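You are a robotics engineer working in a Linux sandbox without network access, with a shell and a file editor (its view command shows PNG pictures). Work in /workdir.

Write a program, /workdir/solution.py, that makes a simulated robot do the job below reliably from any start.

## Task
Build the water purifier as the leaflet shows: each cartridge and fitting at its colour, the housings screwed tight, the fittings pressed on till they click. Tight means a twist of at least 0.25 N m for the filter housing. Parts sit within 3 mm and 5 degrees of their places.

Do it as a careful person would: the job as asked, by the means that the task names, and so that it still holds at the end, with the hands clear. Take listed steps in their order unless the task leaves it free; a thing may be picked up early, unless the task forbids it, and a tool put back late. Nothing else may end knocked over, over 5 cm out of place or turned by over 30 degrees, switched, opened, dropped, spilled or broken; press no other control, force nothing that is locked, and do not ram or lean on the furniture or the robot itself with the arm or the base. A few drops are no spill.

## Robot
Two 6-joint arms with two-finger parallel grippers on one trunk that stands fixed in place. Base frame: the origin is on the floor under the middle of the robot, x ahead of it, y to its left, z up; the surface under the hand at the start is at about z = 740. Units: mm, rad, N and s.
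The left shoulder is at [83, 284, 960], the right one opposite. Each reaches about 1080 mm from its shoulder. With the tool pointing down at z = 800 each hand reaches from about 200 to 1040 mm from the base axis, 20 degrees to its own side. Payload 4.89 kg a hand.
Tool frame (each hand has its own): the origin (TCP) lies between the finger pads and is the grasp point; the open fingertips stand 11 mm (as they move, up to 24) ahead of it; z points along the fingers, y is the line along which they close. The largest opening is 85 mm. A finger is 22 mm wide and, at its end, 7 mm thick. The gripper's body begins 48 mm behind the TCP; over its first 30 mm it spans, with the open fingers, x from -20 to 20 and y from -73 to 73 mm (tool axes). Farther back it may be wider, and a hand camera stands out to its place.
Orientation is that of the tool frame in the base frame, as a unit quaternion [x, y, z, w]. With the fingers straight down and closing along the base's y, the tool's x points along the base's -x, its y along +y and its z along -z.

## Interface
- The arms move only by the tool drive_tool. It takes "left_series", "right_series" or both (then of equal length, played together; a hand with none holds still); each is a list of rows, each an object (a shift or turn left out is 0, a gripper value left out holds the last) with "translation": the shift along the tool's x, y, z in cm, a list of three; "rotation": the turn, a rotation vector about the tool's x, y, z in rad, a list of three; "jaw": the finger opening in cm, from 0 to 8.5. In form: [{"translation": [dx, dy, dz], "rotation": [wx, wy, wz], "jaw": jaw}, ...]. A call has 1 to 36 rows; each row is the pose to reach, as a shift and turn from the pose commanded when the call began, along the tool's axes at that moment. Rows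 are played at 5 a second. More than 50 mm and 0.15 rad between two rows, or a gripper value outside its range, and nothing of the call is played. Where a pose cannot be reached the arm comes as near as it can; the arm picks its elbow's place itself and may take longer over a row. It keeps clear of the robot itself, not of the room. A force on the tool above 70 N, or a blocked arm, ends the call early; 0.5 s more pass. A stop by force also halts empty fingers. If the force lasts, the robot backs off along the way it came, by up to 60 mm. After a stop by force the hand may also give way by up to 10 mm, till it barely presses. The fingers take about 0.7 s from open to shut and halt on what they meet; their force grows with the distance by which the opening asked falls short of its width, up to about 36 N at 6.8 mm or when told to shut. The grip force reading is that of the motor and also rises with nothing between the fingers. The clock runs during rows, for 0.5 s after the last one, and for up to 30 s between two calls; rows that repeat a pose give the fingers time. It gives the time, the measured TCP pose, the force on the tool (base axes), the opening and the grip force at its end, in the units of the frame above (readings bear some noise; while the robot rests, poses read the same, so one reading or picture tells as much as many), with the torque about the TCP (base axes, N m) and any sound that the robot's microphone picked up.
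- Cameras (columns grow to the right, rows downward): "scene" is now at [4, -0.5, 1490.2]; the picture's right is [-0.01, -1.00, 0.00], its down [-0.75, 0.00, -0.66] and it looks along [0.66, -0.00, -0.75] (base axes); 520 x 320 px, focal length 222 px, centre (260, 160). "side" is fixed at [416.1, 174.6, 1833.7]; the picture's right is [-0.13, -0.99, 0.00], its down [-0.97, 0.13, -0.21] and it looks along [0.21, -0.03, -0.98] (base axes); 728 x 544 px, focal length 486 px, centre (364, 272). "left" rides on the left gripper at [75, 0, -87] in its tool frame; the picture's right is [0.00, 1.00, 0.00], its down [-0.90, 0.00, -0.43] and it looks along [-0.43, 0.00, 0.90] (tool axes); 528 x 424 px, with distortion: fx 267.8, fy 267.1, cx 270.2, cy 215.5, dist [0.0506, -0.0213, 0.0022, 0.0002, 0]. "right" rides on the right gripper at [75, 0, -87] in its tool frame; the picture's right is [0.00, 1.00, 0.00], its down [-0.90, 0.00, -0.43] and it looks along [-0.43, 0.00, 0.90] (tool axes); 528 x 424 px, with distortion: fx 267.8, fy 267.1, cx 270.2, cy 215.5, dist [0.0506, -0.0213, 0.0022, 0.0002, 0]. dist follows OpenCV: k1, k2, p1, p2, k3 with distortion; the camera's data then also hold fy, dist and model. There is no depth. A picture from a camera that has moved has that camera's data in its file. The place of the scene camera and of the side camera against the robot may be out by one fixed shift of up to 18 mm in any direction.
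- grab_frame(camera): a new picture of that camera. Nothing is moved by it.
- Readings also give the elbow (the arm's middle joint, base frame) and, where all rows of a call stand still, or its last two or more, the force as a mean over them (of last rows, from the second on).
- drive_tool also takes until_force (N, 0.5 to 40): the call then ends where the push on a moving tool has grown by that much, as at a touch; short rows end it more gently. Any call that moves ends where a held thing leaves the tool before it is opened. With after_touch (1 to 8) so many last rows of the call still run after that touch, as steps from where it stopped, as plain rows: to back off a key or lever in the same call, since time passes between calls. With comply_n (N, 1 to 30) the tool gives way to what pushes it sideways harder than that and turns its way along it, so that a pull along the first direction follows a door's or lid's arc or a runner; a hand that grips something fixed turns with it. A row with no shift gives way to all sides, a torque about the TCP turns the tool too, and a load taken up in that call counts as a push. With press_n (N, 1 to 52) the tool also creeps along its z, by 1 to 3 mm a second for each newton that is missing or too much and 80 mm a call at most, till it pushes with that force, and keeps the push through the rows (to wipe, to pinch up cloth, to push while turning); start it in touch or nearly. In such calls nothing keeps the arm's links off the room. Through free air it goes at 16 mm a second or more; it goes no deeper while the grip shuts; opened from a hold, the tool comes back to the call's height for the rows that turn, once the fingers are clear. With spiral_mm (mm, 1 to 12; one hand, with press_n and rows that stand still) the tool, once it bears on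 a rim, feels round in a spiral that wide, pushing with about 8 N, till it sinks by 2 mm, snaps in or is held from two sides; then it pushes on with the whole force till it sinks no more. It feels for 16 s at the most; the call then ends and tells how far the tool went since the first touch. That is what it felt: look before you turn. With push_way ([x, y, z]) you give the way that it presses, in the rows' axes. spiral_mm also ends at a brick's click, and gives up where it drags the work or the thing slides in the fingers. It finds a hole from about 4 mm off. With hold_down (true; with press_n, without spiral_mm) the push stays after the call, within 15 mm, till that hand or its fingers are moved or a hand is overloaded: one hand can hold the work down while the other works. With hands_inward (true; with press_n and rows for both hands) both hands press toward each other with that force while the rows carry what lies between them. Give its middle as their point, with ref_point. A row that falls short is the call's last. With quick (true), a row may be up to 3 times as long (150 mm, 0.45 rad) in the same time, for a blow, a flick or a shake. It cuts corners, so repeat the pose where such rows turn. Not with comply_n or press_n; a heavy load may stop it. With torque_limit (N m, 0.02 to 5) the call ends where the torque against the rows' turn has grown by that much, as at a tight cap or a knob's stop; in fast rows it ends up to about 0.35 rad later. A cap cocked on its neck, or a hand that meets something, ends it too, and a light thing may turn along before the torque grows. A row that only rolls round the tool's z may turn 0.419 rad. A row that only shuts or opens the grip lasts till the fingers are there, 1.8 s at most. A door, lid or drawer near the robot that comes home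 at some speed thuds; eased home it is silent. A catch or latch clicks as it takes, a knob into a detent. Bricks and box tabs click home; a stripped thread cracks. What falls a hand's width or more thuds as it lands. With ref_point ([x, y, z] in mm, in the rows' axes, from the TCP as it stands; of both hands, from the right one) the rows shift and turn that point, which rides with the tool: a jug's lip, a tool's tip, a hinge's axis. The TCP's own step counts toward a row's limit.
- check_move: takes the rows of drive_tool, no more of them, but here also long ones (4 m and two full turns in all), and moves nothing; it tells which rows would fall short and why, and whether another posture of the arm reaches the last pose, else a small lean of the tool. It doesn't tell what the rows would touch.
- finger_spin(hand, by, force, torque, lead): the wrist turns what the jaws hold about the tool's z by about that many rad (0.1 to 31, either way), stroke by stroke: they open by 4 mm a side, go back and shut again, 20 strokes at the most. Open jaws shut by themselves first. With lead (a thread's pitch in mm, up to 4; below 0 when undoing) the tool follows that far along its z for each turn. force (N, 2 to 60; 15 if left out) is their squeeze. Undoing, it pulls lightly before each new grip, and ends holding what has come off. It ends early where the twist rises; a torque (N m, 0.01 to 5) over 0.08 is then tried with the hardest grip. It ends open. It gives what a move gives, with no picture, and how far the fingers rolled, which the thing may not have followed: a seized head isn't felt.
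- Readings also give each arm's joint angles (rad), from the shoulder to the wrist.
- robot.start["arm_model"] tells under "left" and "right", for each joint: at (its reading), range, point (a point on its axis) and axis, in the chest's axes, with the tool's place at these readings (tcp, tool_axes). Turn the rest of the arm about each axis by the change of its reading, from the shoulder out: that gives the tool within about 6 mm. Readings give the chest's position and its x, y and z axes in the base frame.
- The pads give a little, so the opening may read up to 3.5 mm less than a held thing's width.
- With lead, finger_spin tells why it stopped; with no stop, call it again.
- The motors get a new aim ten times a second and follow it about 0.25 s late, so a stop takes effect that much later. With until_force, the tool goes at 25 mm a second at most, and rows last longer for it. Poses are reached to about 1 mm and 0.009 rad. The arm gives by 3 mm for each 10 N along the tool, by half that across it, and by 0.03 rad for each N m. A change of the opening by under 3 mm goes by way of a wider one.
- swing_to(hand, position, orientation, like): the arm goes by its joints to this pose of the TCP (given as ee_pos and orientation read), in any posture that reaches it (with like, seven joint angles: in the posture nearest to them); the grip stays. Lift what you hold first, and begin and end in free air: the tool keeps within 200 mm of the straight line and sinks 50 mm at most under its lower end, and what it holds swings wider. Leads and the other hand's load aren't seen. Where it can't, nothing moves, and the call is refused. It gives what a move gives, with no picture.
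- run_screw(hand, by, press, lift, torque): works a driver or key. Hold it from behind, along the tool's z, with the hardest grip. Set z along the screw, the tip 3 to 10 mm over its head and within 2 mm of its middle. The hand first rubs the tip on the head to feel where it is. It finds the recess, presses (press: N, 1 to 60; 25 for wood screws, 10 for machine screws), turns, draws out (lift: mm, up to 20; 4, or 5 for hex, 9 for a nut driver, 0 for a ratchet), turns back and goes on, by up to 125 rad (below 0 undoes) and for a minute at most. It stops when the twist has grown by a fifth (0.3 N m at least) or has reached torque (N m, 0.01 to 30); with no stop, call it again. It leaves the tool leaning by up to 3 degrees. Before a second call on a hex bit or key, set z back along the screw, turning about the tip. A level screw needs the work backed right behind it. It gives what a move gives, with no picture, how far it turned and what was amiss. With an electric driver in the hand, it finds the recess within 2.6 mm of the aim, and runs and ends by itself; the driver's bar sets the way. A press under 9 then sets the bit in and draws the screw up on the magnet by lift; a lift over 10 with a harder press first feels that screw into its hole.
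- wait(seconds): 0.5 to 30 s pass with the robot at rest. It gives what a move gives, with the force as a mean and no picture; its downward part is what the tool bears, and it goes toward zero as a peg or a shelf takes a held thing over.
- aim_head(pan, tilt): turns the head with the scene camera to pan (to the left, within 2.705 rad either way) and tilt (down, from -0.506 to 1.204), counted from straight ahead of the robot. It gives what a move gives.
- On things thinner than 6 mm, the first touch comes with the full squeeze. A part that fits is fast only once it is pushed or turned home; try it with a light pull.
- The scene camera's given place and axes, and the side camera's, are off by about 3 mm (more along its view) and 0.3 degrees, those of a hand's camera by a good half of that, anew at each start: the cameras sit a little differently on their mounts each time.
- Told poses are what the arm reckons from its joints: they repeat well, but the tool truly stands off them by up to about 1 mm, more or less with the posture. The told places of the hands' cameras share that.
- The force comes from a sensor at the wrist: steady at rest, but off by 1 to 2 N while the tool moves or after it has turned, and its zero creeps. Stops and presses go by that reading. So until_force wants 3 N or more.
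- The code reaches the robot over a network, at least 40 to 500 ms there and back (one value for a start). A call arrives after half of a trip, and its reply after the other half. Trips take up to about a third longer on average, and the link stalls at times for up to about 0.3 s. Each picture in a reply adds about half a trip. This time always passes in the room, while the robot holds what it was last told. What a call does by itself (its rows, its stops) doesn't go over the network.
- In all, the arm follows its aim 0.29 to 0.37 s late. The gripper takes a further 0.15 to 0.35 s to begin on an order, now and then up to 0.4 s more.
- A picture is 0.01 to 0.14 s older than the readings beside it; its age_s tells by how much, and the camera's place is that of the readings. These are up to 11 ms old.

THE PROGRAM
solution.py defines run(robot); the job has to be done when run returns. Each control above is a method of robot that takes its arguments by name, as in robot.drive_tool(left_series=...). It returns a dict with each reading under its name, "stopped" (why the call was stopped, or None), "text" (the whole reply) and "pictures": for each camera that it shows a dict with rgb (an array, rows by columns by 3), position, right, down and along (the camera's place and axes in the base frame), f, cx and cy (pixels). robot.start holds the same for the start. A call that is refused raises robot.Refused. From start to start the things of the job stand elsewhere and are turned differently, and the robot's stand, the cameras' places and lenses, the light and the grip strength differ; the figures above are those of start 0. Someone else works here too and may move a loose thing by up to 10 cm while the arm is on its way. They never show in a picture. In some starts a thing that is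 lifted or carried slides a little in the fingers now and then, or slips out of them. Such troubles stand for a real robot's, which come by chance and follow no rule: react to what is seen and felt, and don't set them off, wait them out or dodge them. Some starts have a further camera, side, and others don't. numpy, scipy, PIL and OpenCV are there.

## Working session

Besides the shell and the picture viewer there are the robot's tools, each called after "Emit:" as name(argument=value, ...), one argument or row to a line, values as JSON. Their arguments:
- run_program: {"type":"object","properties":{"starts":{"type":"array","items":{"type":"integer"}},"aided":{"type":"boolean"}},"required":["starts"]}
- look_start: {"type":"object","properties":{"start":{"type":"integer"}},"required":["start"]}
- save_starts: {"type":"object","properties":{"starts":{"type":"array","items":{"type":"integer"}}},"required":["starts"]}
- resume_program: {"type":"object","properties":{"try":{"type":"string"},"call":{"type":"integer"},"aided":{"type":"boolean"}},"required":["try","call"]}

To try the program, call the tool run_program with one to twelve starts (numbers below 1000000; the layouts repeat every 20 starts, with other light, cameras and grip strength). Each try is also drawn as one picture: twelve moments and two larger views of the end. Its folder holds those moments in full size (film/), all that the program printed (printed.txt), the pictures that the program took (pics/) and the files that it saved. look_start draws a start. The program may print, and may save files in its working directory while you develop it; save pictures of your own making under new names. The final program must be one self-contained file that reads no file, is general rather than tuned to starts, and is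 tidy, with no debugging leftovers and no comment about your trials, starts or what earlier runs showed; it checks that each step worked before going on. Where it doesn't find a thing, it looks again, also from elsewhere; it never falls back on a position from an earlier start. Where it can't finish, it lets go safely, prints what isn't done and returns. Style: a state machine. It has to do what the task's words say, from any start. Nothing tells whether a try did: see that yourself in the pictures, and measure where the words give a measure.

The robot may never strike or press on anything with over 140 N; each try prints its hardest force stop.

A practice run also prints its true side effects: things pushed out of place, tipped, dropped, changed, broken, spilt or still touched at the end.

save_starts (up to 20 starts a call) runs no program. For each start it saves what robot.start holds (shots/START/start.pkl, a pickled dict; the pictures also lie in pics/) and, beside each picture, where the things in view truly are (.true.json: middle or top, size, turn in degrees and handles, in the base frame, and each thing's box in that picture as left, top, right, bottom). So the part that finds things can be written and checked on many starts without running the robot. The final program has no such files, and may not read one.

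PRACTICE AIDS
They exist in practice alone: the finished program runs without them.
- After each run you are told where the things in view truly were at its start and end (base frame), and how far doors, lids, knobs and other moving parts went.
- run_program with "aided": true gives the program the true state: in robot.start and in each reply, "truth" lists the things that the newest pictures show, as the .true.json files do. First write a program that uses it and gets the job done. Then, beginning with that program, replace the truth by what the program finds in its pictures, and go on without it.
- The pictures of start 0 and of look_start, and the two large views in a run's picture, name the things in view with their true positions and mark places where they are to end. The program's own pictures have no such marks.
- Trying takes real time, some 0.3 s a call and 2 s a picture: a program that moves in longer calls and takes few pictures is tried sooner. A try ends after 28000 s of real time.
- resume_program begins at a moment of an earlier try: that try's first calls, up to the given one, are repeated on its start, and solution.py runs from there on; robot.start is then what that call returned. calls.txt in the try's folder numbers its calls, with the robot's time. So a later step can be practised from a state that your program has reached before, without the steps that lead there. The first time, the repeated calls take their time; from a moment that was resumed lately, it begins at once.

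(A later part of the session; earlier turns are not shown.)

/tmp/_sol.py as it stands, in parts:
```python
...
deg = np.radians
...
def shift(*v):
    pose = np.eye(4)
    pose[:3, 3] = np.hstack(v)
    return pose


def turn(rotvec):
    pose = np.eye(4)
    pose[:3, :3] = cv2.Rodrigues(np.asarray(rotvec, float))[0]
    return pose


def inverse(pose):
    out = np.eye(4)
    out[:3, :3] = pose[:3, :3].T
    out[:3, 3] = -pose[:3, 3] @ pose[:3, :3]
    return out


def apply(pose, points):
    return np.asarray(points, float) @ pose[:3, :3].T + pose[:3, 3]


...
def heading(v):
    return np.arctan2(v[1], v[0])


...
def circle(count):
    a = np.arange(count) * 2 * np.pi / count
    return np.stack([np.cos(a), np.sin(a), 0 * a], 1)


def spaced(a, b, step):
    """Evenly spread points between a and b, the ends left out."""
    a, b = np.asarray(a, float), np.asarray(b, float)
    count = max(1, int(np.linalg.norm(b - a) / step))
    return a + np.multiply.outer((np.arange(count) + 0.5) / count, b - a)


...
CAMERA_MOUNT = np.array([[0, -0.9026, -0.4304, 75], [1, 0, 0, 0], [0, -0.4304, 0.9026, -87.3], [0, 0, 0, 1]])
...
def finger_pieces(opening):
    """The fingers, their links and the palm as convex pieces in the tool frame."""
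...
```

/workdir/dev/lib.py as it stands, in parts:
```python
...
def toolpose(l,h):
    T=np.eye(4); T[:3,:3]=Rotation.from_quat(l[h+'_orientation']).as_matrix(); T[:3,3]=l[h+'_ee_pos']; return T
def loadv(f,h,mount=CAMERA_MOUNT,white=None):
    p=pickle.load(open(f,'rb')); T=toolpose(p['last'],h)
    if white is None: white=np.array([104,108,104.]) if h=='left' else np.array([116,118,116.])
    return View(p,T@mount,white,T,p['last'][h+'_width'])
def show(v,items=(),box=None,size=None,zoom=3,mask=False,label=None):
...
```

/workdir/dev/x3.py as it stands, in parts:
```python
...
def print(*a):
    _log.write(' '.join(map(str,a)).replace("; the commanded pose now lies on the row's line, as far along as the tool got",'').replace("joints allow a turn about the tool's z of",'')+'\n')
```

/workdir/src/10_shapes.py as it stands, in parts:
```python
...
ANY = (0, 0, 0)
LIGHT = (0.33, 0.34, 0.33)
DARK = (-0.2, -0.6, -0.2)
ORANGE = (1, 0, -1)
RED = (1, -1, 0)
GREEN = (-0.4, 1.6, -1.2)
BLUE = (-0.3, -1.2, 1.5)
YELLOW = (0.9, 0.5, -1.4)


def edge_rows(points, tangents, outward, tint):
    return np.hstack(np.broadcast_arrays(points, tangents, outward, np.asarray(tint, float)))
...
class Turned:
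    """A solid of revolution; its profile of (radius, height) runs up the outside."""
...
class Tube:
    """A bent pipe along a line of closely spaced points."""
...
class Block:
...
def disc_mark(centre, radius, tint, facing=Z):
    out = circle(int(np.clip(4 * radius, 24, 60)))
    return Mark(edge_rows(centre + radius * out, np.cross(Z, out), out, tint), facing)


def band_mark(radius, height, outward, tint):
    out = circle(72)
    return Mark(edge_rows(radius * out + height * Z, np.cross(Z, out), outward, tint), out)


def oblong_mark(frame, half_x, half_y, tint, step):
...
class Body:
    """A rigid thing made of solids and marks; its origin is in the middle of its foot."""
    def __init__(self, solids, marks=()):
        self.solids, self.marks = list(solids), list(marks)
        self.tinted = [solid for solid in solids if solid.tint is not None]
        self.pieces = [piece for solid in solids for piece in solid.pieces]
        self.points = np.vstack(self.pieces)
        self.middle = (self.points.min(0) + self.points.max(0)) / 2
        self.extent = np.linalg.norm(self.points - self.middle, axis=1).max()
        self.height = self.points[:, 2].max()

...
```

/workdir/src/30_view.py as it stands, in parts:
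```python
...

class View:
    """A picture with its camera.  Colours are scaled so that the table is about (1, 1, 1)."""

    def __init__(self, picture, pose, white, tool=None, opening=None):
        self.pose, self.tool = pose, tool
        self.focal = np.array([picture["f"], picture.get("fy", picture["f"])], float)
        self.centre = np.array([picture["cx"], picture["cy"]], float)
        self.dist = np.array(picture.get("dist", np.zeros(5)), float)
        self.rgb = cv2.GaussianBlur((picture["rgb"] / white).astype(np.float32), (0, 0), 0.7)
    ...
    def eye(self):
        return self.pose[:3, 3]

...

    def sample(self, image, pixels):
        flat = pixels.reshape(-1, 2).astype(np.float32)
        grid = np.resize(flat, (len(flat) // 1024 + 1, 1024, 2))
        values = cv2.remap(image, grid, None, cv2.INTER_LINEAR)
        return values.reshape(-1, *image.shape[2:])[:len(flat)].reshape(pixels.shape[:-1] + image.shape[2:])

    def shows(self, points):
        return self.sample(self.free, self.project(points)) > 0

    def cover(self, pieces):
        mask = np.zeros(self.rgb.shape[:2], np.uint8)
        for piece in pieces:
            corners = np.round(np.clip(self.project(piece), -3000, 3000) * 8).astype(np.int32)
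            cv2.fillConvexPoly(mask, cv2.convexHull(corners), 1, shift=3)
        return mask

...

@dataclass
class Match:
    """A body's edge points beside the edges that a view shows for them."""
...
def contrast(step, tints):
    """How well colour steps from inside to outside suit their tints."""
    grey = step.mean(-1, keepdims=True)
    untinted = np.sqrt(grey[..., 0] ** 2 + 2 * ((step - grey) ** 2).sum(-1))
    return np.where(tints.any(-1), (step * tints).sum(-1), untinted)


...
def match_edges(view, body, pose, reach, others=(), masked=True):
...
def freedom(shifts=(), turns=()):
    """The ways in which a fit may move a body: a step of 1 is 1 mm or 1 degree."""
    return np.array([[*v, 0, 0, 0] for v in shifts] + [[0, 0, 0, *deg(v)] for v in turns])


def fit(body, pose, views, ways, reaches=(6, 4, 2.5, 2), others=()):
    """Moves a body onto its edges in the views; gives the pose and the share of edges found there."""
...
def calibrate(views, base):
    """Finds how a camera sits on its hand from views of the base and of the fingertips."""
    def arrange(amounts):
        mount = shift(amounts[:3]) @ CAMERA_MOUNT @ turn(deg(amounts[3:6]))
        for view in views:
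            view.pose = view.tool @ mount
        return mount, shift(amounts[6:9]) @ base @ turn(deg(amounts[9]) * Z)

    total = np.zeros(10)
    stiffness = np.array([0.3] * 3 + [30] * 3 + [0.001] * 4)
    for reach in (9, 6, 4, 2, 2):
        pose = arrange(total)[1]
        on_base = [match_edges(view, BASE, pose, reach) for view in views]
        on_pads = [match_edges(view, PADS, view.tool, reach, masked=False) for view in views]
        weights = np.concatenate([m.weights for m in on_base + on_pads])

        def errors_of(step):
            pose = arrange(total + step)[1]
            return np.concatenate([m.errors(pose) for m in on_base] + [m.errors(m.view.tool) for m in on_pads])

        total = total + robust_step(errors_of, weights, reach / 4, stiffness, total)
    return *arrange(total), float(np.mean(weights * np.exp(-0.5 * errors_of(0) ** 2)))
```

View /workdir/pics/a.png

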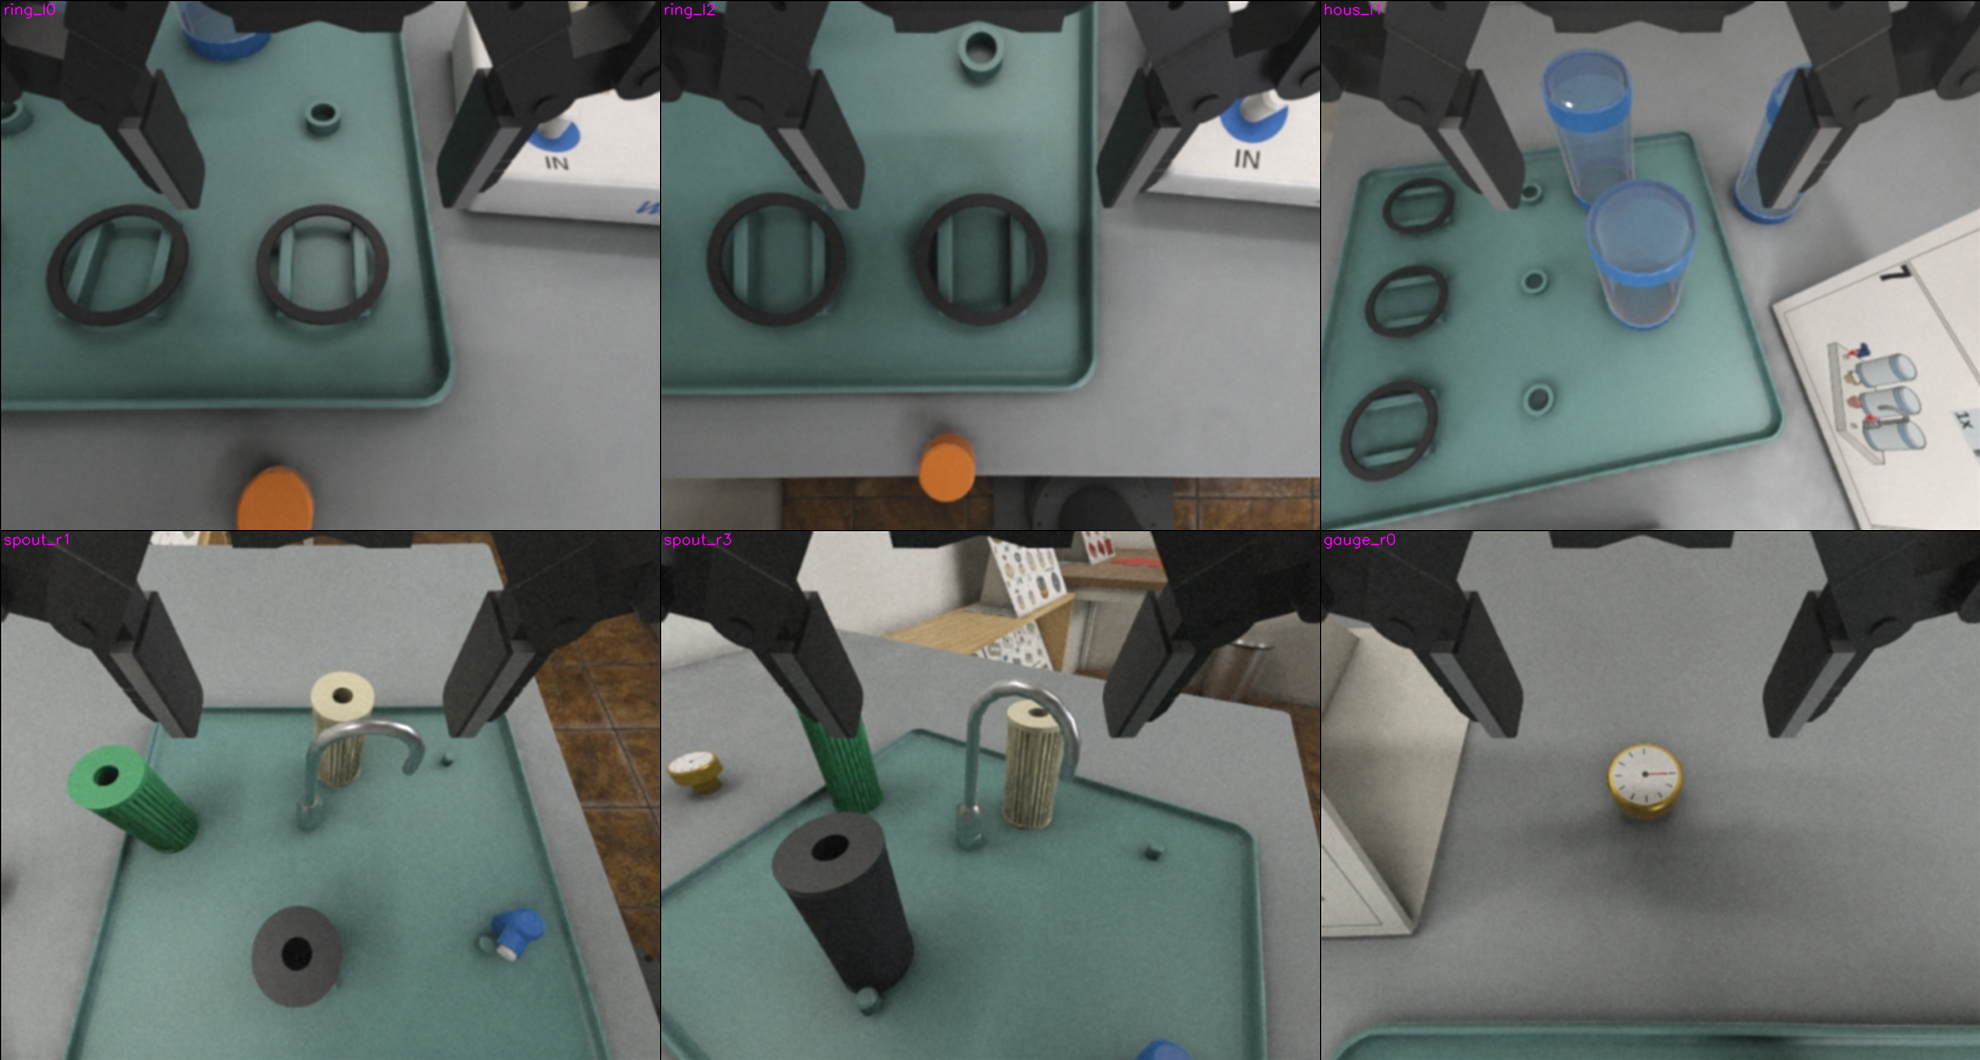

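```bash
cd /workdir && cat > src/12_colours.py <<'EOF'


# ------------------------------------------------------------------ colours
# A colour tells for each pixel of a view, from 0 to 1, how much the pixel looks like it.

def ramp(value, zero, one):
    return np.clip((value - zero) / (one - zero), 0, 1)


def hue_colour(hue, spread, pale, full):
    """Hue and spread are in degrees; pale and full are the saturations that give 0 and 1."""
    def colour(view):
        off = abs((view.hue - hue + 180) % 360 - 180)
        return ramp(off, spread + 8, spread) * ramp(view.saturation, pale, full)
    return colour


def black(view):
    return ramp(view.light, 0.7, 0.45) * ramp(view.saturation, 0.24, 0.12)


def chrome(view):
    """Thin mirroring metal has no colour of its own, but differs from what lies around it."""
    around = cv2.medianBlur(np.clip(view.rgb * 128, 0, 255).astype(np.uint8), 31) / np.float32(128)
    return ramp(contrast(view.rgb - around, np.zeros(3, np.float32)) / around.mean(-1).clip(0.3), 0.06, 0.2)


orange = hue_colour(-50, 12, 0.15, 0.4)
red = hue_colour(-6, 14, 0.12, 0.3)
gold = hue_colour(-85, 18, 0.08, 0.25)
cream = hue_colour(-78, 16, 0.05, 0.1)
green = hue_colour(-148, 10, 0.12, 0.3)
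teal = hue_colour(-173, 12, 0.06, 0.12)
blue = hue_colour(132, 20, 0.15, 0.35)
pale_blue = hue_colour(138, 24, 0.05, 0.11)
EOF
cat > src/15_parts.py <<'EOF'


# ------------------------------------------------------------------ the kit

DECK = 32.0
BOSS_TOP = DECK + 12
BOSS_X = (-84.5, 0.0, 84.5)
BOSS_Y = 30.2
PEG_X = (-98.7, -34.25, 34.25, 98.7)
PEG_Y = -40.2
TRAY_HALF = np.array([158.0, 142.0])
TRAY_FLOOR = 4.0
TRAY_RIM = 14.0
RAIL_TOP = 12.7
CARD = turn(deg(30) * Y)


@dataclass(frozen=True)
class Grip:
    """Where the fingers may take a part: round a point, with their tips `beyond` mm past it."""
    point: tuple
    width: float
    beyond: float
    headings: tuple = tuple(range(0, 360, 15))


@dataclass(eq=False)
class Kind:
    """A sort of thing.  Its spots (colour, points, weight) are what a search looks for; its rests
    are the turns, in degrees, that take it from upright into each pose in which it can lie."""
    name: str
    body: Body
    spots: list = ()
    rests: tuple = ()
    grips: tuple = ()
    round: bool = True

    def resting(self):
        for rotvec in (0 * Y, *self.rests):
            pose = turn(deg(rotvec))
            middle = apply(pose, self.body.middle) * rotvec.any()
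            yield shift(-middle[:2], -apply(pose, self.body.points)[:, 2].min()) @ pose


def hoops(radius, *heights, count=6):
    return np.vstack([radius * circle(count) + height * Z for height in heights])


def base_kind():
    on_white = (-0.7, 0, -0.3)
    solids = [Block((-127, -67, 0), (127, 67, DECK - 1))]
    for x, tint in zip(BOSS_X, ((0, 0.3, -1), DARK, on_white)):
        at = shift(x, BOSS_Y, 0)
        solids.append(Turned([(23, DECK), (23, BOSS_TOP)], None, at))
        solids.append(Turned([(5.7, BOSS_TOP), (5.7, DECK + 26), (4.7, DECK + 27)], tint, at))
    solids += [Turned([(5, DECK), (5, DECK + 14)], None, shift(x, PEG_Y, 0)) for x in PEG_X]
    tints = ((-0.8, -0.3, 0.3), (0, -0.2, -0.8), (0, -0.5, -0.5), DARK)
    marks = [disc_mark(np.array([x, PEG_Y, DECK]), 13, tint) for x, tint in zip(PEG_X, tints)]
    marks += [oblong_mark(shift(x, -9, DECK), 18, 4.3, tint, 2) for x, tint in zip(BOSS_X[1:], (DARK, on_white))]
    marks.append(oblong_mark(shift(0, 0, DECK - 1.1), 127.7, 67.7, LIGHT, 8))
    spots = [(colour, hoops(9, DECK, count=4) + (x, PEG_Y, 0), 0.25) for x, colour in zip(PEG_X, (blue, gold, red))]
    spots.append((green, spaced((70, -9, DECK), (100, -9, DECK), 10), 0.25))
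    return Kind("base", Body(solids, marks), spots, round=False)


def leaflet_kind():
    solids = [Block((-2, -212, 0), (8, 212, 306), CARD), Block((0, -212, 0), (190, 212, 8))]
    outline = oblong_mark(CARD @ shift(0, 0, 155.5) @ turn(-np.pi / 2 * Y), 148.5, 210, ANY, 8)
    icons = ((orange, [(77, 180)]), (red, [(-166, 180), (-148, 44), (-147, 138)]), (blue, [(76, 95), (-93, 44)]),
             (pale_blue, [(-100, 72), (-134, 72), (-168, 72)]))
    spots = [(colour, apply(CARD, [(0, *place) for place in places]), 0.25) for colour, places in icons]
    return Kind("leaflet", Body(solids, [outline]), spots, round=False)


def tray_kind():
    (a, b), solids = TRAY_HALF, [Block((*-TRAY_HALF, 0), (*TRAY_HALF, TRAY_FLOOR))]
    for side in (np.eye(4), turn(np.pi * Z)):
        solids += [Block((a - 5, -b, 0), (a, b, TRAY_RIM), side), Block((-a, b - 5, 0), (a, b, TRAY_RIM), side)]
    inner, outer = (oblong_mark(shift(0, 0, TRAY_RIM), a + d, b + d, ANY, 55).rows[:, :3] for d in (-8, 10))
    outline = oblong_mark(shift(0, 0, TRAY_RIM - 1), a, b, TEAL, 8)
    return Kind("tray", Body(solids, [outline]), [(teal, inner, 1), (teal, outer, -1)], round=False)


def ring_kind():
    body = Body([Turned([(24.7, 0), (28.7, 0), (29.75, 1.8), (28.7, 3.6), (24.7, 3.6), (23.7, 1.8)], DARK, hollow=True)])
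    spots = [(black, hoops(26.7, 2, count=16), 1.3), (black, hoops(13, 2), -0.7), (black, hoops(38, 2), -0.6)]
    return Kind("sealing ring", body, spots, grips=(Grip((0, 0, 1.8), 59, 3.8), Grip((0, 0, 1.8), 59, 0.8)))


def cartridge_kind(name, tint, colour):
    body = Body([Turned([(19.65, 0), (19.65, 90.6)], tint)], [disc_mark(90.6 * Z, 6.5, DARK)])
    spots = [(colour, hoops(16, 6, 32, 58, 86), 1), (colour, hoops(32, 102), -0.5)]
    return Kind(f"{name} cartridge", body, spots, (90 * Y,), (Grip((0, 0, 74), 39, 13),))


def bung_kind():
    body = Body([Turned([(4.5, 0), (5.4, 1), (5.4, 10.3)], ORANGE),
                 Turned([(11.75, 10.3), (11.75, 19.9), (11.3, 20.4)], ORANGE)])
    spots = [(orange, np.vstack([hoops(9, 12, 19), hoops(3, 2, count=3)]), 1), (orange, hoops(22, 18), -0.8)]
    return Kind("top bung", body, spots, (90 * Y, 180 * Y), (Grip((0, 0, 15.3), 23.5, 3.5),))


def housing_kind():
    bands = [band_mark(28.9, 14, Z, BLUE), band_mark(28.9, 95.5, -Z, BLUE), band_mark(28.9, 112.4, Z, BLUE)]
    body = Body([Turned([(28.9, 0), (28.9, 112.9), (26.6, 115.2)], BLUE)], bands)
    spots = [(pale_blue, hoops(25, 5, 40, 75, 110), 1), (pale_blue, hoops(42, 128), -0.5)]
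    return Kind("filter housing", body, spots, (90 * Y,), (Grip((0, 0, 101), 58, 14),))


def knob_kind():
    body = Body([Turned([(9, 0), (9, 13.5)], RED), Turned([(13.6, 13.5), (13.6, 25.5), (11.5, 27.6)], RED)],
                [disc_mark(0 * Z, 5.5, DARK, -Z)])
    spots = [(red, np.vstack([hoops(11, 15, 26), hoops(6, 2, count=4)]), 1)]
    return Kind("tap knob", body, spots, (85 * Y, 180 * Y), (Grip((0, 0, 20), 27.5, 6),))


def gauge_kind():
    body = Body([Turned([(8.7, 0), (8.7, 16.8)], YELLOW), Turned([(17.15, 16.8), (17.15, 29.7)], YELLOW)],
                [disc_mark(29.7 * Z, 15.05, (-0.3, 0, 1)), disc_mark(0 * Z, 5.5, DARK, -Z)])
    spots = [(gold, np.vstack([hoops(15.5, 18, 27, count=8), hoops(6, 2, count=4)]), 1.4)]
    return Kind("pressure gauge", body, spots, (65 * Y, 180 * Y), (Grip((0, 0, 23), 34, 6),))


def elbow_kind():
    nozzle = shift(0, 0, 23.9) @ turn(-np.pi / 2 * Y)
    body = Body([Turned([(9.25, 0), (9.25, 30.3), (6.75, 32.8)], BLUE),
                 Turned([(6.83, 0), (6.83, 20.1)], BLUE, nozzle), Turned([(5.5, 20.1), (5.5, 23.2)], None, nozzle)])
    spots = [(blue, np.vstack([hoops(6, 3, 28, count=4), apply(nozzle, hoops(3, 17, count=4))]), 1)]
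    grips = (Grip((-7, 0, 23), 32.4, 8, (90, 270)), Grip((0, 0, 23), 18.5, 8, (0, 180)))
    return Kind("inlet elbow", body, spots, (90 * X, -90 * X, -50 * Y, 180 * Y), grips, round=False)


def spout_kind():
    a = np.linspace(0, np.pi, 34)
    arc = np.stack([0 * a, 30 * np.cos(a) - 30, 97.2 + 30 * np.sin(a)], 1)
    line = np.vstack([spaced(37.4 * Z, arc[0], 3), arc, spaced(arc[-1], arc[-1] - 12 * Z, 3)])
    body = Body([Turned([(9.5, 0), (9.5, 33.4), (5.5, 37.4)], ANY), Tube(line, 3.9)])
    beside = np.vstack([line[19::8] + side * X for side in (-14, 14)])
    spots = [(chrome, np.vstack([line[::3], 10 * Z, 25 * Z]), 1), (chrome, beside, -0.8)]
    grips = (Grip((0, -7, 104), 7.9, 18, (90, 270)), Grip((0, 0, 70), 7.9, 4, (0, 180)))
    return Kind("spout", body, spots, (90 * Y, -90 * Y), grips, round=False)


BASE, LEAFLET, TRAY = base_kind(), leaflet_kind(), tray_kind()
RING, BUNG, HOUSING = ring_kind(), bung_kind(), housing_kind()
CARTRIDGES = (cartridge_kind("sediment", CREAM, cream), cartridge_kind("carbon", DARK, black),
              cartridge_kind("membrane", GREEN, green))
ELBOW, GAUGE, KNOB, SPOUT = FITTINGS = elbow_kind(), gauge_kind(), knob_kind(), spout_kind()
KIT = {HOUSING: 3, **dict.fromkeys(CARTRIDGES, 1), KNOB: 1, BUNG: 3, GAUGE: 1, ELBOW: 1, RING: 3, SPOUT: 1}


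@dataclass(eq=False)
class Thing:
    kind: Kind
    pose: np.ndarray
    mounted: bool = False

    @property
    def middle(self):
        return apply(self.pose, self.kind.body.middle)

    @property
    def upright(self):
        return self.pose[2, 2] > 0.95

    def pieces(self):
        return [apply(self.pose, piece) for piece in self.kind.body.pieces]

    def distance(self, points, limit):
        """The distance of points from the thing, as far as it is under the limit."""
        body, local = self.kind.body, apply(inverse(self.pose), points)
        near = (abs(local - body.middle) < body.half + np.expand_dims(limit, -1)).all(-1)
        distances = np.zeros(near.shape) + limit
        if near.any():
            distances[near] = np.minimum(distances[near], body.distance(local[near]))
        return distances
EOF
python - <<'EOF'
s=open('/workdir/src/10_shapes.py').read()
s=s.replace("YELLOW = (0.9, 0.5, -1.4)\n","YELLOW = (0.9, 0.5, -1.4)\nCREAM = (1.6, 0.2, -1.8)\nTEAL = (-1.6, 1, 0.4)\n")
s=s.replace("        self.extent = np","        self.half = self.points.max(0) - self.middle\n        self.extent = np")
open('/workdir/src/10_shapes.py','w').write(s)
s=open('/workdir/src/30_view.py').read()
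a=s.index('class View:'); b=s.index('    def sample(')
s=s[:a]+'''def straightened(picture):
    """A picture's pixels without the lens's distortion, the mask of those that exist, and its lens."""
    lens = np.array([[picture["f"], 0, picture["cx"]], [0, picture.get("fy", picture["f"]), picture["cy"]], [0, 0, 1]])
    rgb = picture["rgb"].astype(np.float32)
    maps = cv2.initUndistortRectifyMap(lens, np.array(picture.get("dist", np.zeros(5))), None, lens,
                                       rgb.shape[1::-1], cv2.CV_32FC1)
    exists = cv2.remap(np.ones(rgb.shape[:2], np.uint8), *maps, cv2.INTER_NEAREST)
    return cv2.remap(rgb, *maps, cv2.INTER_CUBIC, borderMode=cv2.BORDER_REPLICATE), exists, lens


def grown(mask, by):
    return cv2.dilate(mask, np.ones((2 * by + 1, 2 * by + 1), np.uint8), borderValue=1)


class View:
    """A hand camera's picture.  Once balanced, its colours are such that the table is about (1, 1, 1)."""

    def __init__(self, picture, tool, opening, mount):
        rgb, exists, self.lens = straightened(picture)
        self.rgb = cv2.GaussianBlur(rgb, (0, 0), 0.7)
        self.tool = tool
        self.remount(mount)
        fingers = self.cover([apply(tool, piece) for piece in finger_pieces(opening)])
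        self.free = 1 - grown(fingers | (1 - exists), 3)
        self.hue = self.saturation = self.light = None

    def remount(self, mount):
        pose = self.tool @ mount
        self.eye, self.matrix = pose[:3, 3], self.lens @ inverse(pose)[:3]

    def balance(self, white):
        self.rgb /= white.astype(np.float32)
        logs = np.log(self.rgb.clip(0) + 0.04)
        reds, blues = logs[..., 0] - logs[..., 1], logs[..., 2] - logs[..., 1]
        self.hue, self.saturation = np.degrees(np.arctan2(blues, reds)), np.hypot(reds, blues)
        self.light = self.rgb.mean(-1)

    def project(self, points):
        q = apply(self.matrix, points)
        return q[..., :2] / np.maximum(q[..., 2:], 1)

'''+s[b:]
s=s.replace("view.pose = view.tool @ mount","view.remount(mount)").replace("match_edges(view, BASE, pose","match_edges(view, BASE.body, pose")
s=s.replace('''@dataclass
class Match:''','''def table_white(views, table):
    """The commonest colour on the table top, which is the table's own grey."""
    points = np.mgrid[500:1100:10, -650:650:10, table:table + 1].reshape(3, -1).T
    pixels = np.vstack([view.sample(view.rgb, view.project(points))[view.shows(points)] for view in views])
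    chroma = np.log(pixels.clip(1))
    chroma -= chroma.mean(1, keepdims=True)
    mode = np.median(chroma, 0)
    for share in (50, 40, 30, 30):
        apart = np.linalg.norm(chroma - mode, axis=1)
        alike = apart <= np.percentile(apart, share)
        mode = np.median(chroma[alike], 0)
    return np.exp(mode) * np.median(pixels[alike])


@dataclass
class Match:''')
open('/workdir/src/30_view.py','w').write(s)
EOF
cat > src/35_find.py <<'EOF'


# ------------------------------------------------------------------ finding things

class Search:
    """Lays views over each other, level by level, on a grid over a stretch of the table."""

    def __init__(self, views, low, high, cell, known=()):
        self.views, self.low, self.cell = views, np.array(low, float), cell
        self.size = tuple(np.ceil((np.array(high) - low) / cell).astype(int))
        self.open = [view.free.astype(np.float32) for view in views]
        self.colours, self.levels = {}, {}
        for thing in known:
            self.leave_out(thing)

    def leave_out(self, thing):
        for view, unexplained in zip(self.views, self.open):
            unexplained[grown(view.cover(thing.pieces()), 2) > 0] = 0
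        self.levels.clear()

    def level(self, colour, z):
        """For each cell at height z, how much the views agree that it has the colour."""
        z = 3 * round(z / 3)
        if colour not in self.colours:
            self.colours[colour] = [colour(view).astype(np.float32) for view in self.views]
        if (colour, z) not in self.levels:
            cells = np.array([[0, self.cell, self.low[0]], [self.cell, 0, self.low[1]], [0, 0, z], [0, 0, 1]])
            sums = sum(cv2.warpPerspective(cv2.merge([likeness * unexplained, unexplained]), view.matrix @ cells,
                                           self.size[::-1], flags=cv2.INTER_LINEAR | cv2.WARP_INVERSE_MAP)
                       for view, likeness, unexplained in zip(self.views, self.colours[colour], self.open))
            self.levels[colour, z] = sums[..., 0] / (sums[..., 1] + 0.3)
        return self.levels[colour, z]

    def scores(self, kind, pose):
        """How well the kind's spots suit the views when the pose is shifted to each cell."""
        total = np.zeros(self.size, np.float32)
        for colour, points, weight in kind.spots:
            for point in apply(pose, points):
                steps = np.round(point[:2] / self.cell).astype(int)
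                here, there = ([slice(max(0, k), max(0, n + min(0, k))) for k, n in zip(way * steps, self.size)]
                               for way in (-1, 1))
                total[tuple(here)] += np.float32(weight / len(points)) * self.level(colour, point[2])[tuple(there)]
        return total

    def guesses(self, kind, rest, count):
        """The best places and headings for a thing that rests in this way, with their scores."""
        spread = max(np.linalg.norm(apply(rest, points)[:, :2], axis=1).max() for _, points, _ in kind.spots)
        headings = 1 if kind.round and abs(rest[2, 2]) > 0.99 else max(12, int(3 * spread / self.cell))
        poses = [turn(2 * np.pi * k / headings * Z) @ rest for k in range(headings)]
        best, which = np.full(self.size, -1, np.float32), np.zeros(self.size, int)
        for k, pose in enumerate(poses):
            scores = self.scores(kind, pose)
            which[scores > best] = k
            best = np.maximum(best, scores)
        for _ in range(count):
            cell = np.unravel_index(best.argmax(), self.size)
            yield best[cell], shift(self.low + self.cell * np.array(cell), 0) @ poses[which[cell]]
            cv2.circle(best, (int(cell[1]), int(cell[0])), int(max(spread, 20) / self.cell), -1, -1)
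EOF
cat > dev/data.py <<'EOF'
from lib import *
def sdir(s): return glob.glob(f'/workdir/runs/00[89]_start{s}')[0]
def raw(s): return [(h,pickle.load(open(f'{sdir(s)}/s{h[0]}{k}.pkl','rb'))) for k in range(4) for h in ('left','right')]
def truth_all(s):
    out=[]
    for h,p in raw(s):
        for t in p['truth']:
            if not any(o['name']==t['name'] and np.linalg.norm(np.subtract(o['centre'],t['centre']))<5 for o in out): out.append(t)
    return out
def views(s,cal=False):
    vs=[View(p,toolpose(p['last'],h),85,CAMERA_MOUNT) for h,p in raw(s)]
    for k in (0,1):
        w=table_white(vs[k::2],740)
        for v in vs[k::2]: v.balance(w)
    if cal:
        f=f'/tmp/cal{s}.pkl'
        if not os.path.exists(f):
            t=[t for t in truth_all(s) if 'base' in t['name']][0]; P=shift(*t['centre'][:2],740)@turn(deg(t['yaw'])*Z)
            pickle.dump([calibrate(vs[k::2],P) for k in (0,1)],open(f,'wb'))
        for k,c in enumerate(pickle.load(open(f,'rb'))):
            for v in vs[k::2]: v.remount(c[0])
    return vs
EOF
python - <<'EOF'
s=open('/workdir/dev/lib.py').read()
s=s.replace("return View(p,T@mount,white,T,p['last'][h+'_width'])","v=View(p,T,p['last'][h+'_width'],mount); v.balance(white); return v")
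open('/workdir/dev/lib.py','w').write(s)
EOF
cat > dev/t5.py <<'EOF'
from data import *
LO,HI=(280,-800),(1150,800)
for s in range(21,41):
    vs=views(s); t0=time.time(); o=[]
    for kind,cell,n in ((BASE,5,2),(LEAFLET,6,2),(TRAY,8,3)):
        S=Search(vs,LO,HI,cell); t1=time.time(); g=list(S.guesses(kind,shift(0,0,740),n)); t2=time.time()
        for sc,P in g:
            Q,q=fit(kind.body,P,vs,freedom([X,Y],[Z]),(8,4,2))
            o.append(f"{kind.name[:4]} {sc:.2f} {q:.2f} {Q[0,3]:.0f},{Q[1,3]:.0f},{np.degrees(heading(Q[:,0])):.0f} d{np.linalg.norm(P[:3,3]-Q[:3,3]):.0f}")
        o.append(f'[{t2-t1:.1f} {time.time()-t2:.1f}]')
    print(s,' | '.join(o))
EOF
cd dev && export OMP_NUM_THREADS=1 && python t5.py
```

```text
21 base 0.73 0.71 633,41,-99 d2 | base 0.24 0.04 847,-314,161 d10 | [0.2 0.5] | leaf 0.48 0.83 817,56,-2 d3 | leaf 0.42 0.20 893,248,-122 d2 | [0.2 0.0] | tray 0.80 0.51 630,339,-0 d3 | tray 0.72 0.48 630,-261,-0 d6 | tray 0.19 0.11 426,-274,8 d6 | [0.1 0.1]
22 base 0.62 0.59 761,-160,-90 d1 | base 0.26 0.11 679,-317,47 d3 | [0.2 0.5] | leaf 0.49 0.83 942,-175,0 d2 | leaf 0.36 0.12 559,-467,117 d4 | [0.2 0.1] | tray 0.90 0.54 730,-455,0 d2 | tray 0.79 0.51 733,137,180 d5 | tray 0.19 0.07 960,-439,-72 d1 | [0.1 0.2]
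23 base 0.61 0.74 737,-107,-87 d3 | base 0.36 0.10 851,-515,178 d6 | [0.3 0.6] | leaf 0.45 0.84 890,-151,-6 d4 | leaf 0.41 0.26 525,-550,163 d2 | [0.2 0.0] | tray 0.79 0.64 681,-409,180 d2 | tray 0.75 0.51 684,186,1 d5 | tray 0.21 0.12 492,194,175 d4 | [0.1 0.1]
24 base 0.65 0.55 540,67,-20 d5 | base 0.25 0.08 865,-231,-160 d4 | [0.2 0.5] | leaf 0.48 0.12 464,245,137 d2 | leaf 0.43 0.65 732,15,-3 d2 | [0.2 0.1] | tray 0.88 0.60 526,-234,-1 d3 | tray 0.78 0.56 532,338,0 d5 | tray 0.27 0.12 722,-242,-4 d3 | [0.1 0.1]
25 base 0.73 0.53 564,-45,1 d1 | base 0.29 0.09 704,-385,109 d5 | [0.2 0.7] | leaf 0.51 0.60 819,28,-14 d7 | leaf 0.38 0.11 703,324,-24 d4 | [0.3 0.1] | tray 0.82 0.41 584,289,1 d1 | tray 0.81 0.62 563,-292,4 d6 | tray 0.23 0.08 375,-284,169 d4 | [0.1 0.1]
26 base 0.56 0.59 717,-126,-2 d5 | base 0.27 0.16 501,-461,84 d4 | [0.2 0.6] | leaf 0.59 0.64 965,-123,9 d2 | leaf 0.44 0.00 1090,76,-153 d0 | [0.2 0.0] | tray 0.89 0.57 733,-407,0 d3 | tray 0.81 0.56 710,158,178 d3 | tray 0.21 0.03 695,353,152 d9 | [0.1 0.1]
27 base 0.71 0.78 588,-112,116 d3 | base 0.36 0.06 628,-554,-7 d4 | [0.2 0.7] | leaf 0.55 0.76 813,-132,-9 d2 | leaf 0.44 0.64 960,40,-153 d4 | [0.4 0.2] | tray 0.82 0.52 582,-410,-0 d3 | tray 0.74 0.48 584,190,0 d6 | tray 0.20 0.12 576,-602,177 d2 | [0.3 0.3]
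28 base 0.71 0.81 736,-175,-17 d1 | base 0.23 0.24 897,-241,164 d2 | [0.3 1.0] | leaf 0.57 0.85 926,-110,-1 d4 | leaf 0.37 0.18 567,-344,176 d1 | [0.3 0.1] | tray 0.86 0.55 732,-458,0 d5 | tray 0.83 0.49 732,137,-0 d5 | tray 0.23 0.06 915,-460,107 d6 | [0.2 0.3]
29 base 0.71 0.73 632,-3,175 d3 | base 0.26 0.06 682,-277,-53 d4 | [0.4 0.7] | leaf 0.44 0.74 895,3,6 d3 | leaf 0.40 0.23 905,200,-93 d11 | [0.2 0.1] | tray 0.85 0.63 675,-298,-177 d3 | tray 0.78 0.53 666,272,3 d2 | tray 0.18 0.07 598,92,174 d8 | [0.1 0.1]
30 base 0.68 0.66 631,-143,-164 d2 | base 0.27 0.07 794,-594,157 d6 | [0.3 0.7] | leaf 0.57 0.73 860,-119,-1 d4 | leaf 0.42 0.15 902,70,-111 d2 | [0.3 0.1] | tray 0.81 0.61 620,-479,-3 d4 | tray 0.70 0.42 635,134,1 d6 | tray 0.19 0.14 449,133,-180 d5 | [0.1 0.2]
31 base 0.68 0.75 597,47,4 d3 | base 0.38 0.05 790,-308,84 d9 | [0.3 0.7] | leaf 0.49 0.68 781,65,-3 d6 | leaf 0.42 0.16 462,328,93 d2 | [0.3 0.1] | tray 0.88 0.55 581,-259,-180 d4 | tray 0.85 0.55 580,340,0 d6 | tray 0.23 0.24 402,339,0 d15 | [0.1 0.2]
32 base 0.73 0.79 793,-69,-84 d3 | base 0.50 0.12 797,-393,31 d4 | [0.3 0.7] | leaf 0.48 0.80 945,-71,6 d3 | leaf 0.40 0.16 576,160,115 d4 | [0.3 0.1] | tray 0.81 0.59 715,249,5 d3 | tray 0.77 0.56 732,-362,-0 d4 | tray 0.21 0.13 522,221,11 d5 | [0.1 0.2]
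33 base 0.74 0.71 561,-174,-175 d2 | base 0.32 0.08 543,-575,81 d2 | [0.3 0.7] | leaf 0.66 0.81 747,-198,7 d2 | leaf 0.44 0.13 460,175,117 d3 | [0.4 0.2] | tray 0.84 0.67 513,-412,0 d4 | tray 0.67 0.48 518,176,1 d2 | tray 0.22 0.05 730,-397,-141 d3 | [0.2 0.1]
34 base 0.73 0.70 550,45,-96 d1 | base 0.25 0.08 353,-89,74 d3 | [0.3 0.5] | leaf 0.49 0.76 740,35,-8 d2 | leaf 0.41 0.07 478,382,105 d14 | [0.2 0.1] | tray 0.81 0.54 533,-261,0 d6 | tray 0.80 0.46 531,338,0 d4 | tray 0.21 0.11 720,337,-1 d9 | [0.1 0.1]
35 base 0.68 0.81 518,-67,-94 d4 | base 0.25 0.05 692,-452,111 d4 | [0.2 0.5] | leaf 0.46 0.83 720,-64,-0 d4 | leaf 0.44 0.16 454,349,126 d7 | [0.2 0.1] | tray 0.88 0.62 533,-361,-0 d5 | tray 0.82 0.56 527,235,179 d3 | tray 0.26 0.09 518,420,6 d4 | [0.1 0.1]
36 base 0.68 0.77 507,-12,-17 d3 | base 0.26 0.09 528,-266,67 d5 | [0.2 0.6] | leaf 0.49 0.71 714,-14,-2 d2 | leaf 0.45 0.28 571,154,142 d7 | [0.3 0.1] | tray 0.82 0.49 525,-298,1 d3 | tray 0.76 0.49 518,268,176 d4 | tray 0.22 0.19 344,-307,-176 d10 | [0.1 0.2]
37 base 0.60 0.84 635,-162,-98 d2 | base 0.23 0.09 670,-371,-91 d4 | [0.3 0.7] | leaf 0.43 0.10 460,90,114 d7 | leaf 0.42 0.00 460,-344,161 d0 | [0.3 0.0] | tray 0.77 0.50 580,140,-0 d5 | tray 0.73 0.62 583,-460,-180 d4 | tray 0.22 0.16 395,140,-180 d12 | [0.1 0.2]
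38 base 0.65 0.70 590,8,170 d2 | base 0.30 0.08 652,-502,-123 d3 | [0.4 1.1] | leaf 0.58 0.78 807,-35,4 d3 | leaf 0.42 0.00 916,160,-146 d0 | [0.4 0.1] | tray 0.89 0.64 580,284,180 d5 | tray 0.83 0.55 574,-322,-2 d3 | tray 0.19 0.16 780,291,4 d5 | [0.3 0.4]
39 base 0.63 0.86 838,-68,-88 d3 | base 0.27 0.10 763,-463,42 d3 | [0.4 0.8] | leaf 0.47 0.89 945,-93,1 d2 | leaf 0.40 0.13 853,283,-57 d4 | [0.4 0.1] | tray 0.86 0.67 733,-360,-0 d3 | tray 0.86 0.55 733,240,-0 d3 | tray 0.21 0.04 739,-554,131 d5 | [0.2 0.3]
40 base 0.63 0.59 666,41,-96 d4 | base 0.39 0.08 894,-274,-160 d2 | [0.4 0.9] | leaf 0.52 0.73 862,75,2 d1 | leaf 0.39 0.16 539,-302,154 d1 | [0.4 0.1] | tray 0.85 0.61 681,-260,-0 d4 | tray 0.84 0.58 681,337,-0 d1 | tray 0.20 0.10 873,-271,171 d1 | [0.2 0.3]
```

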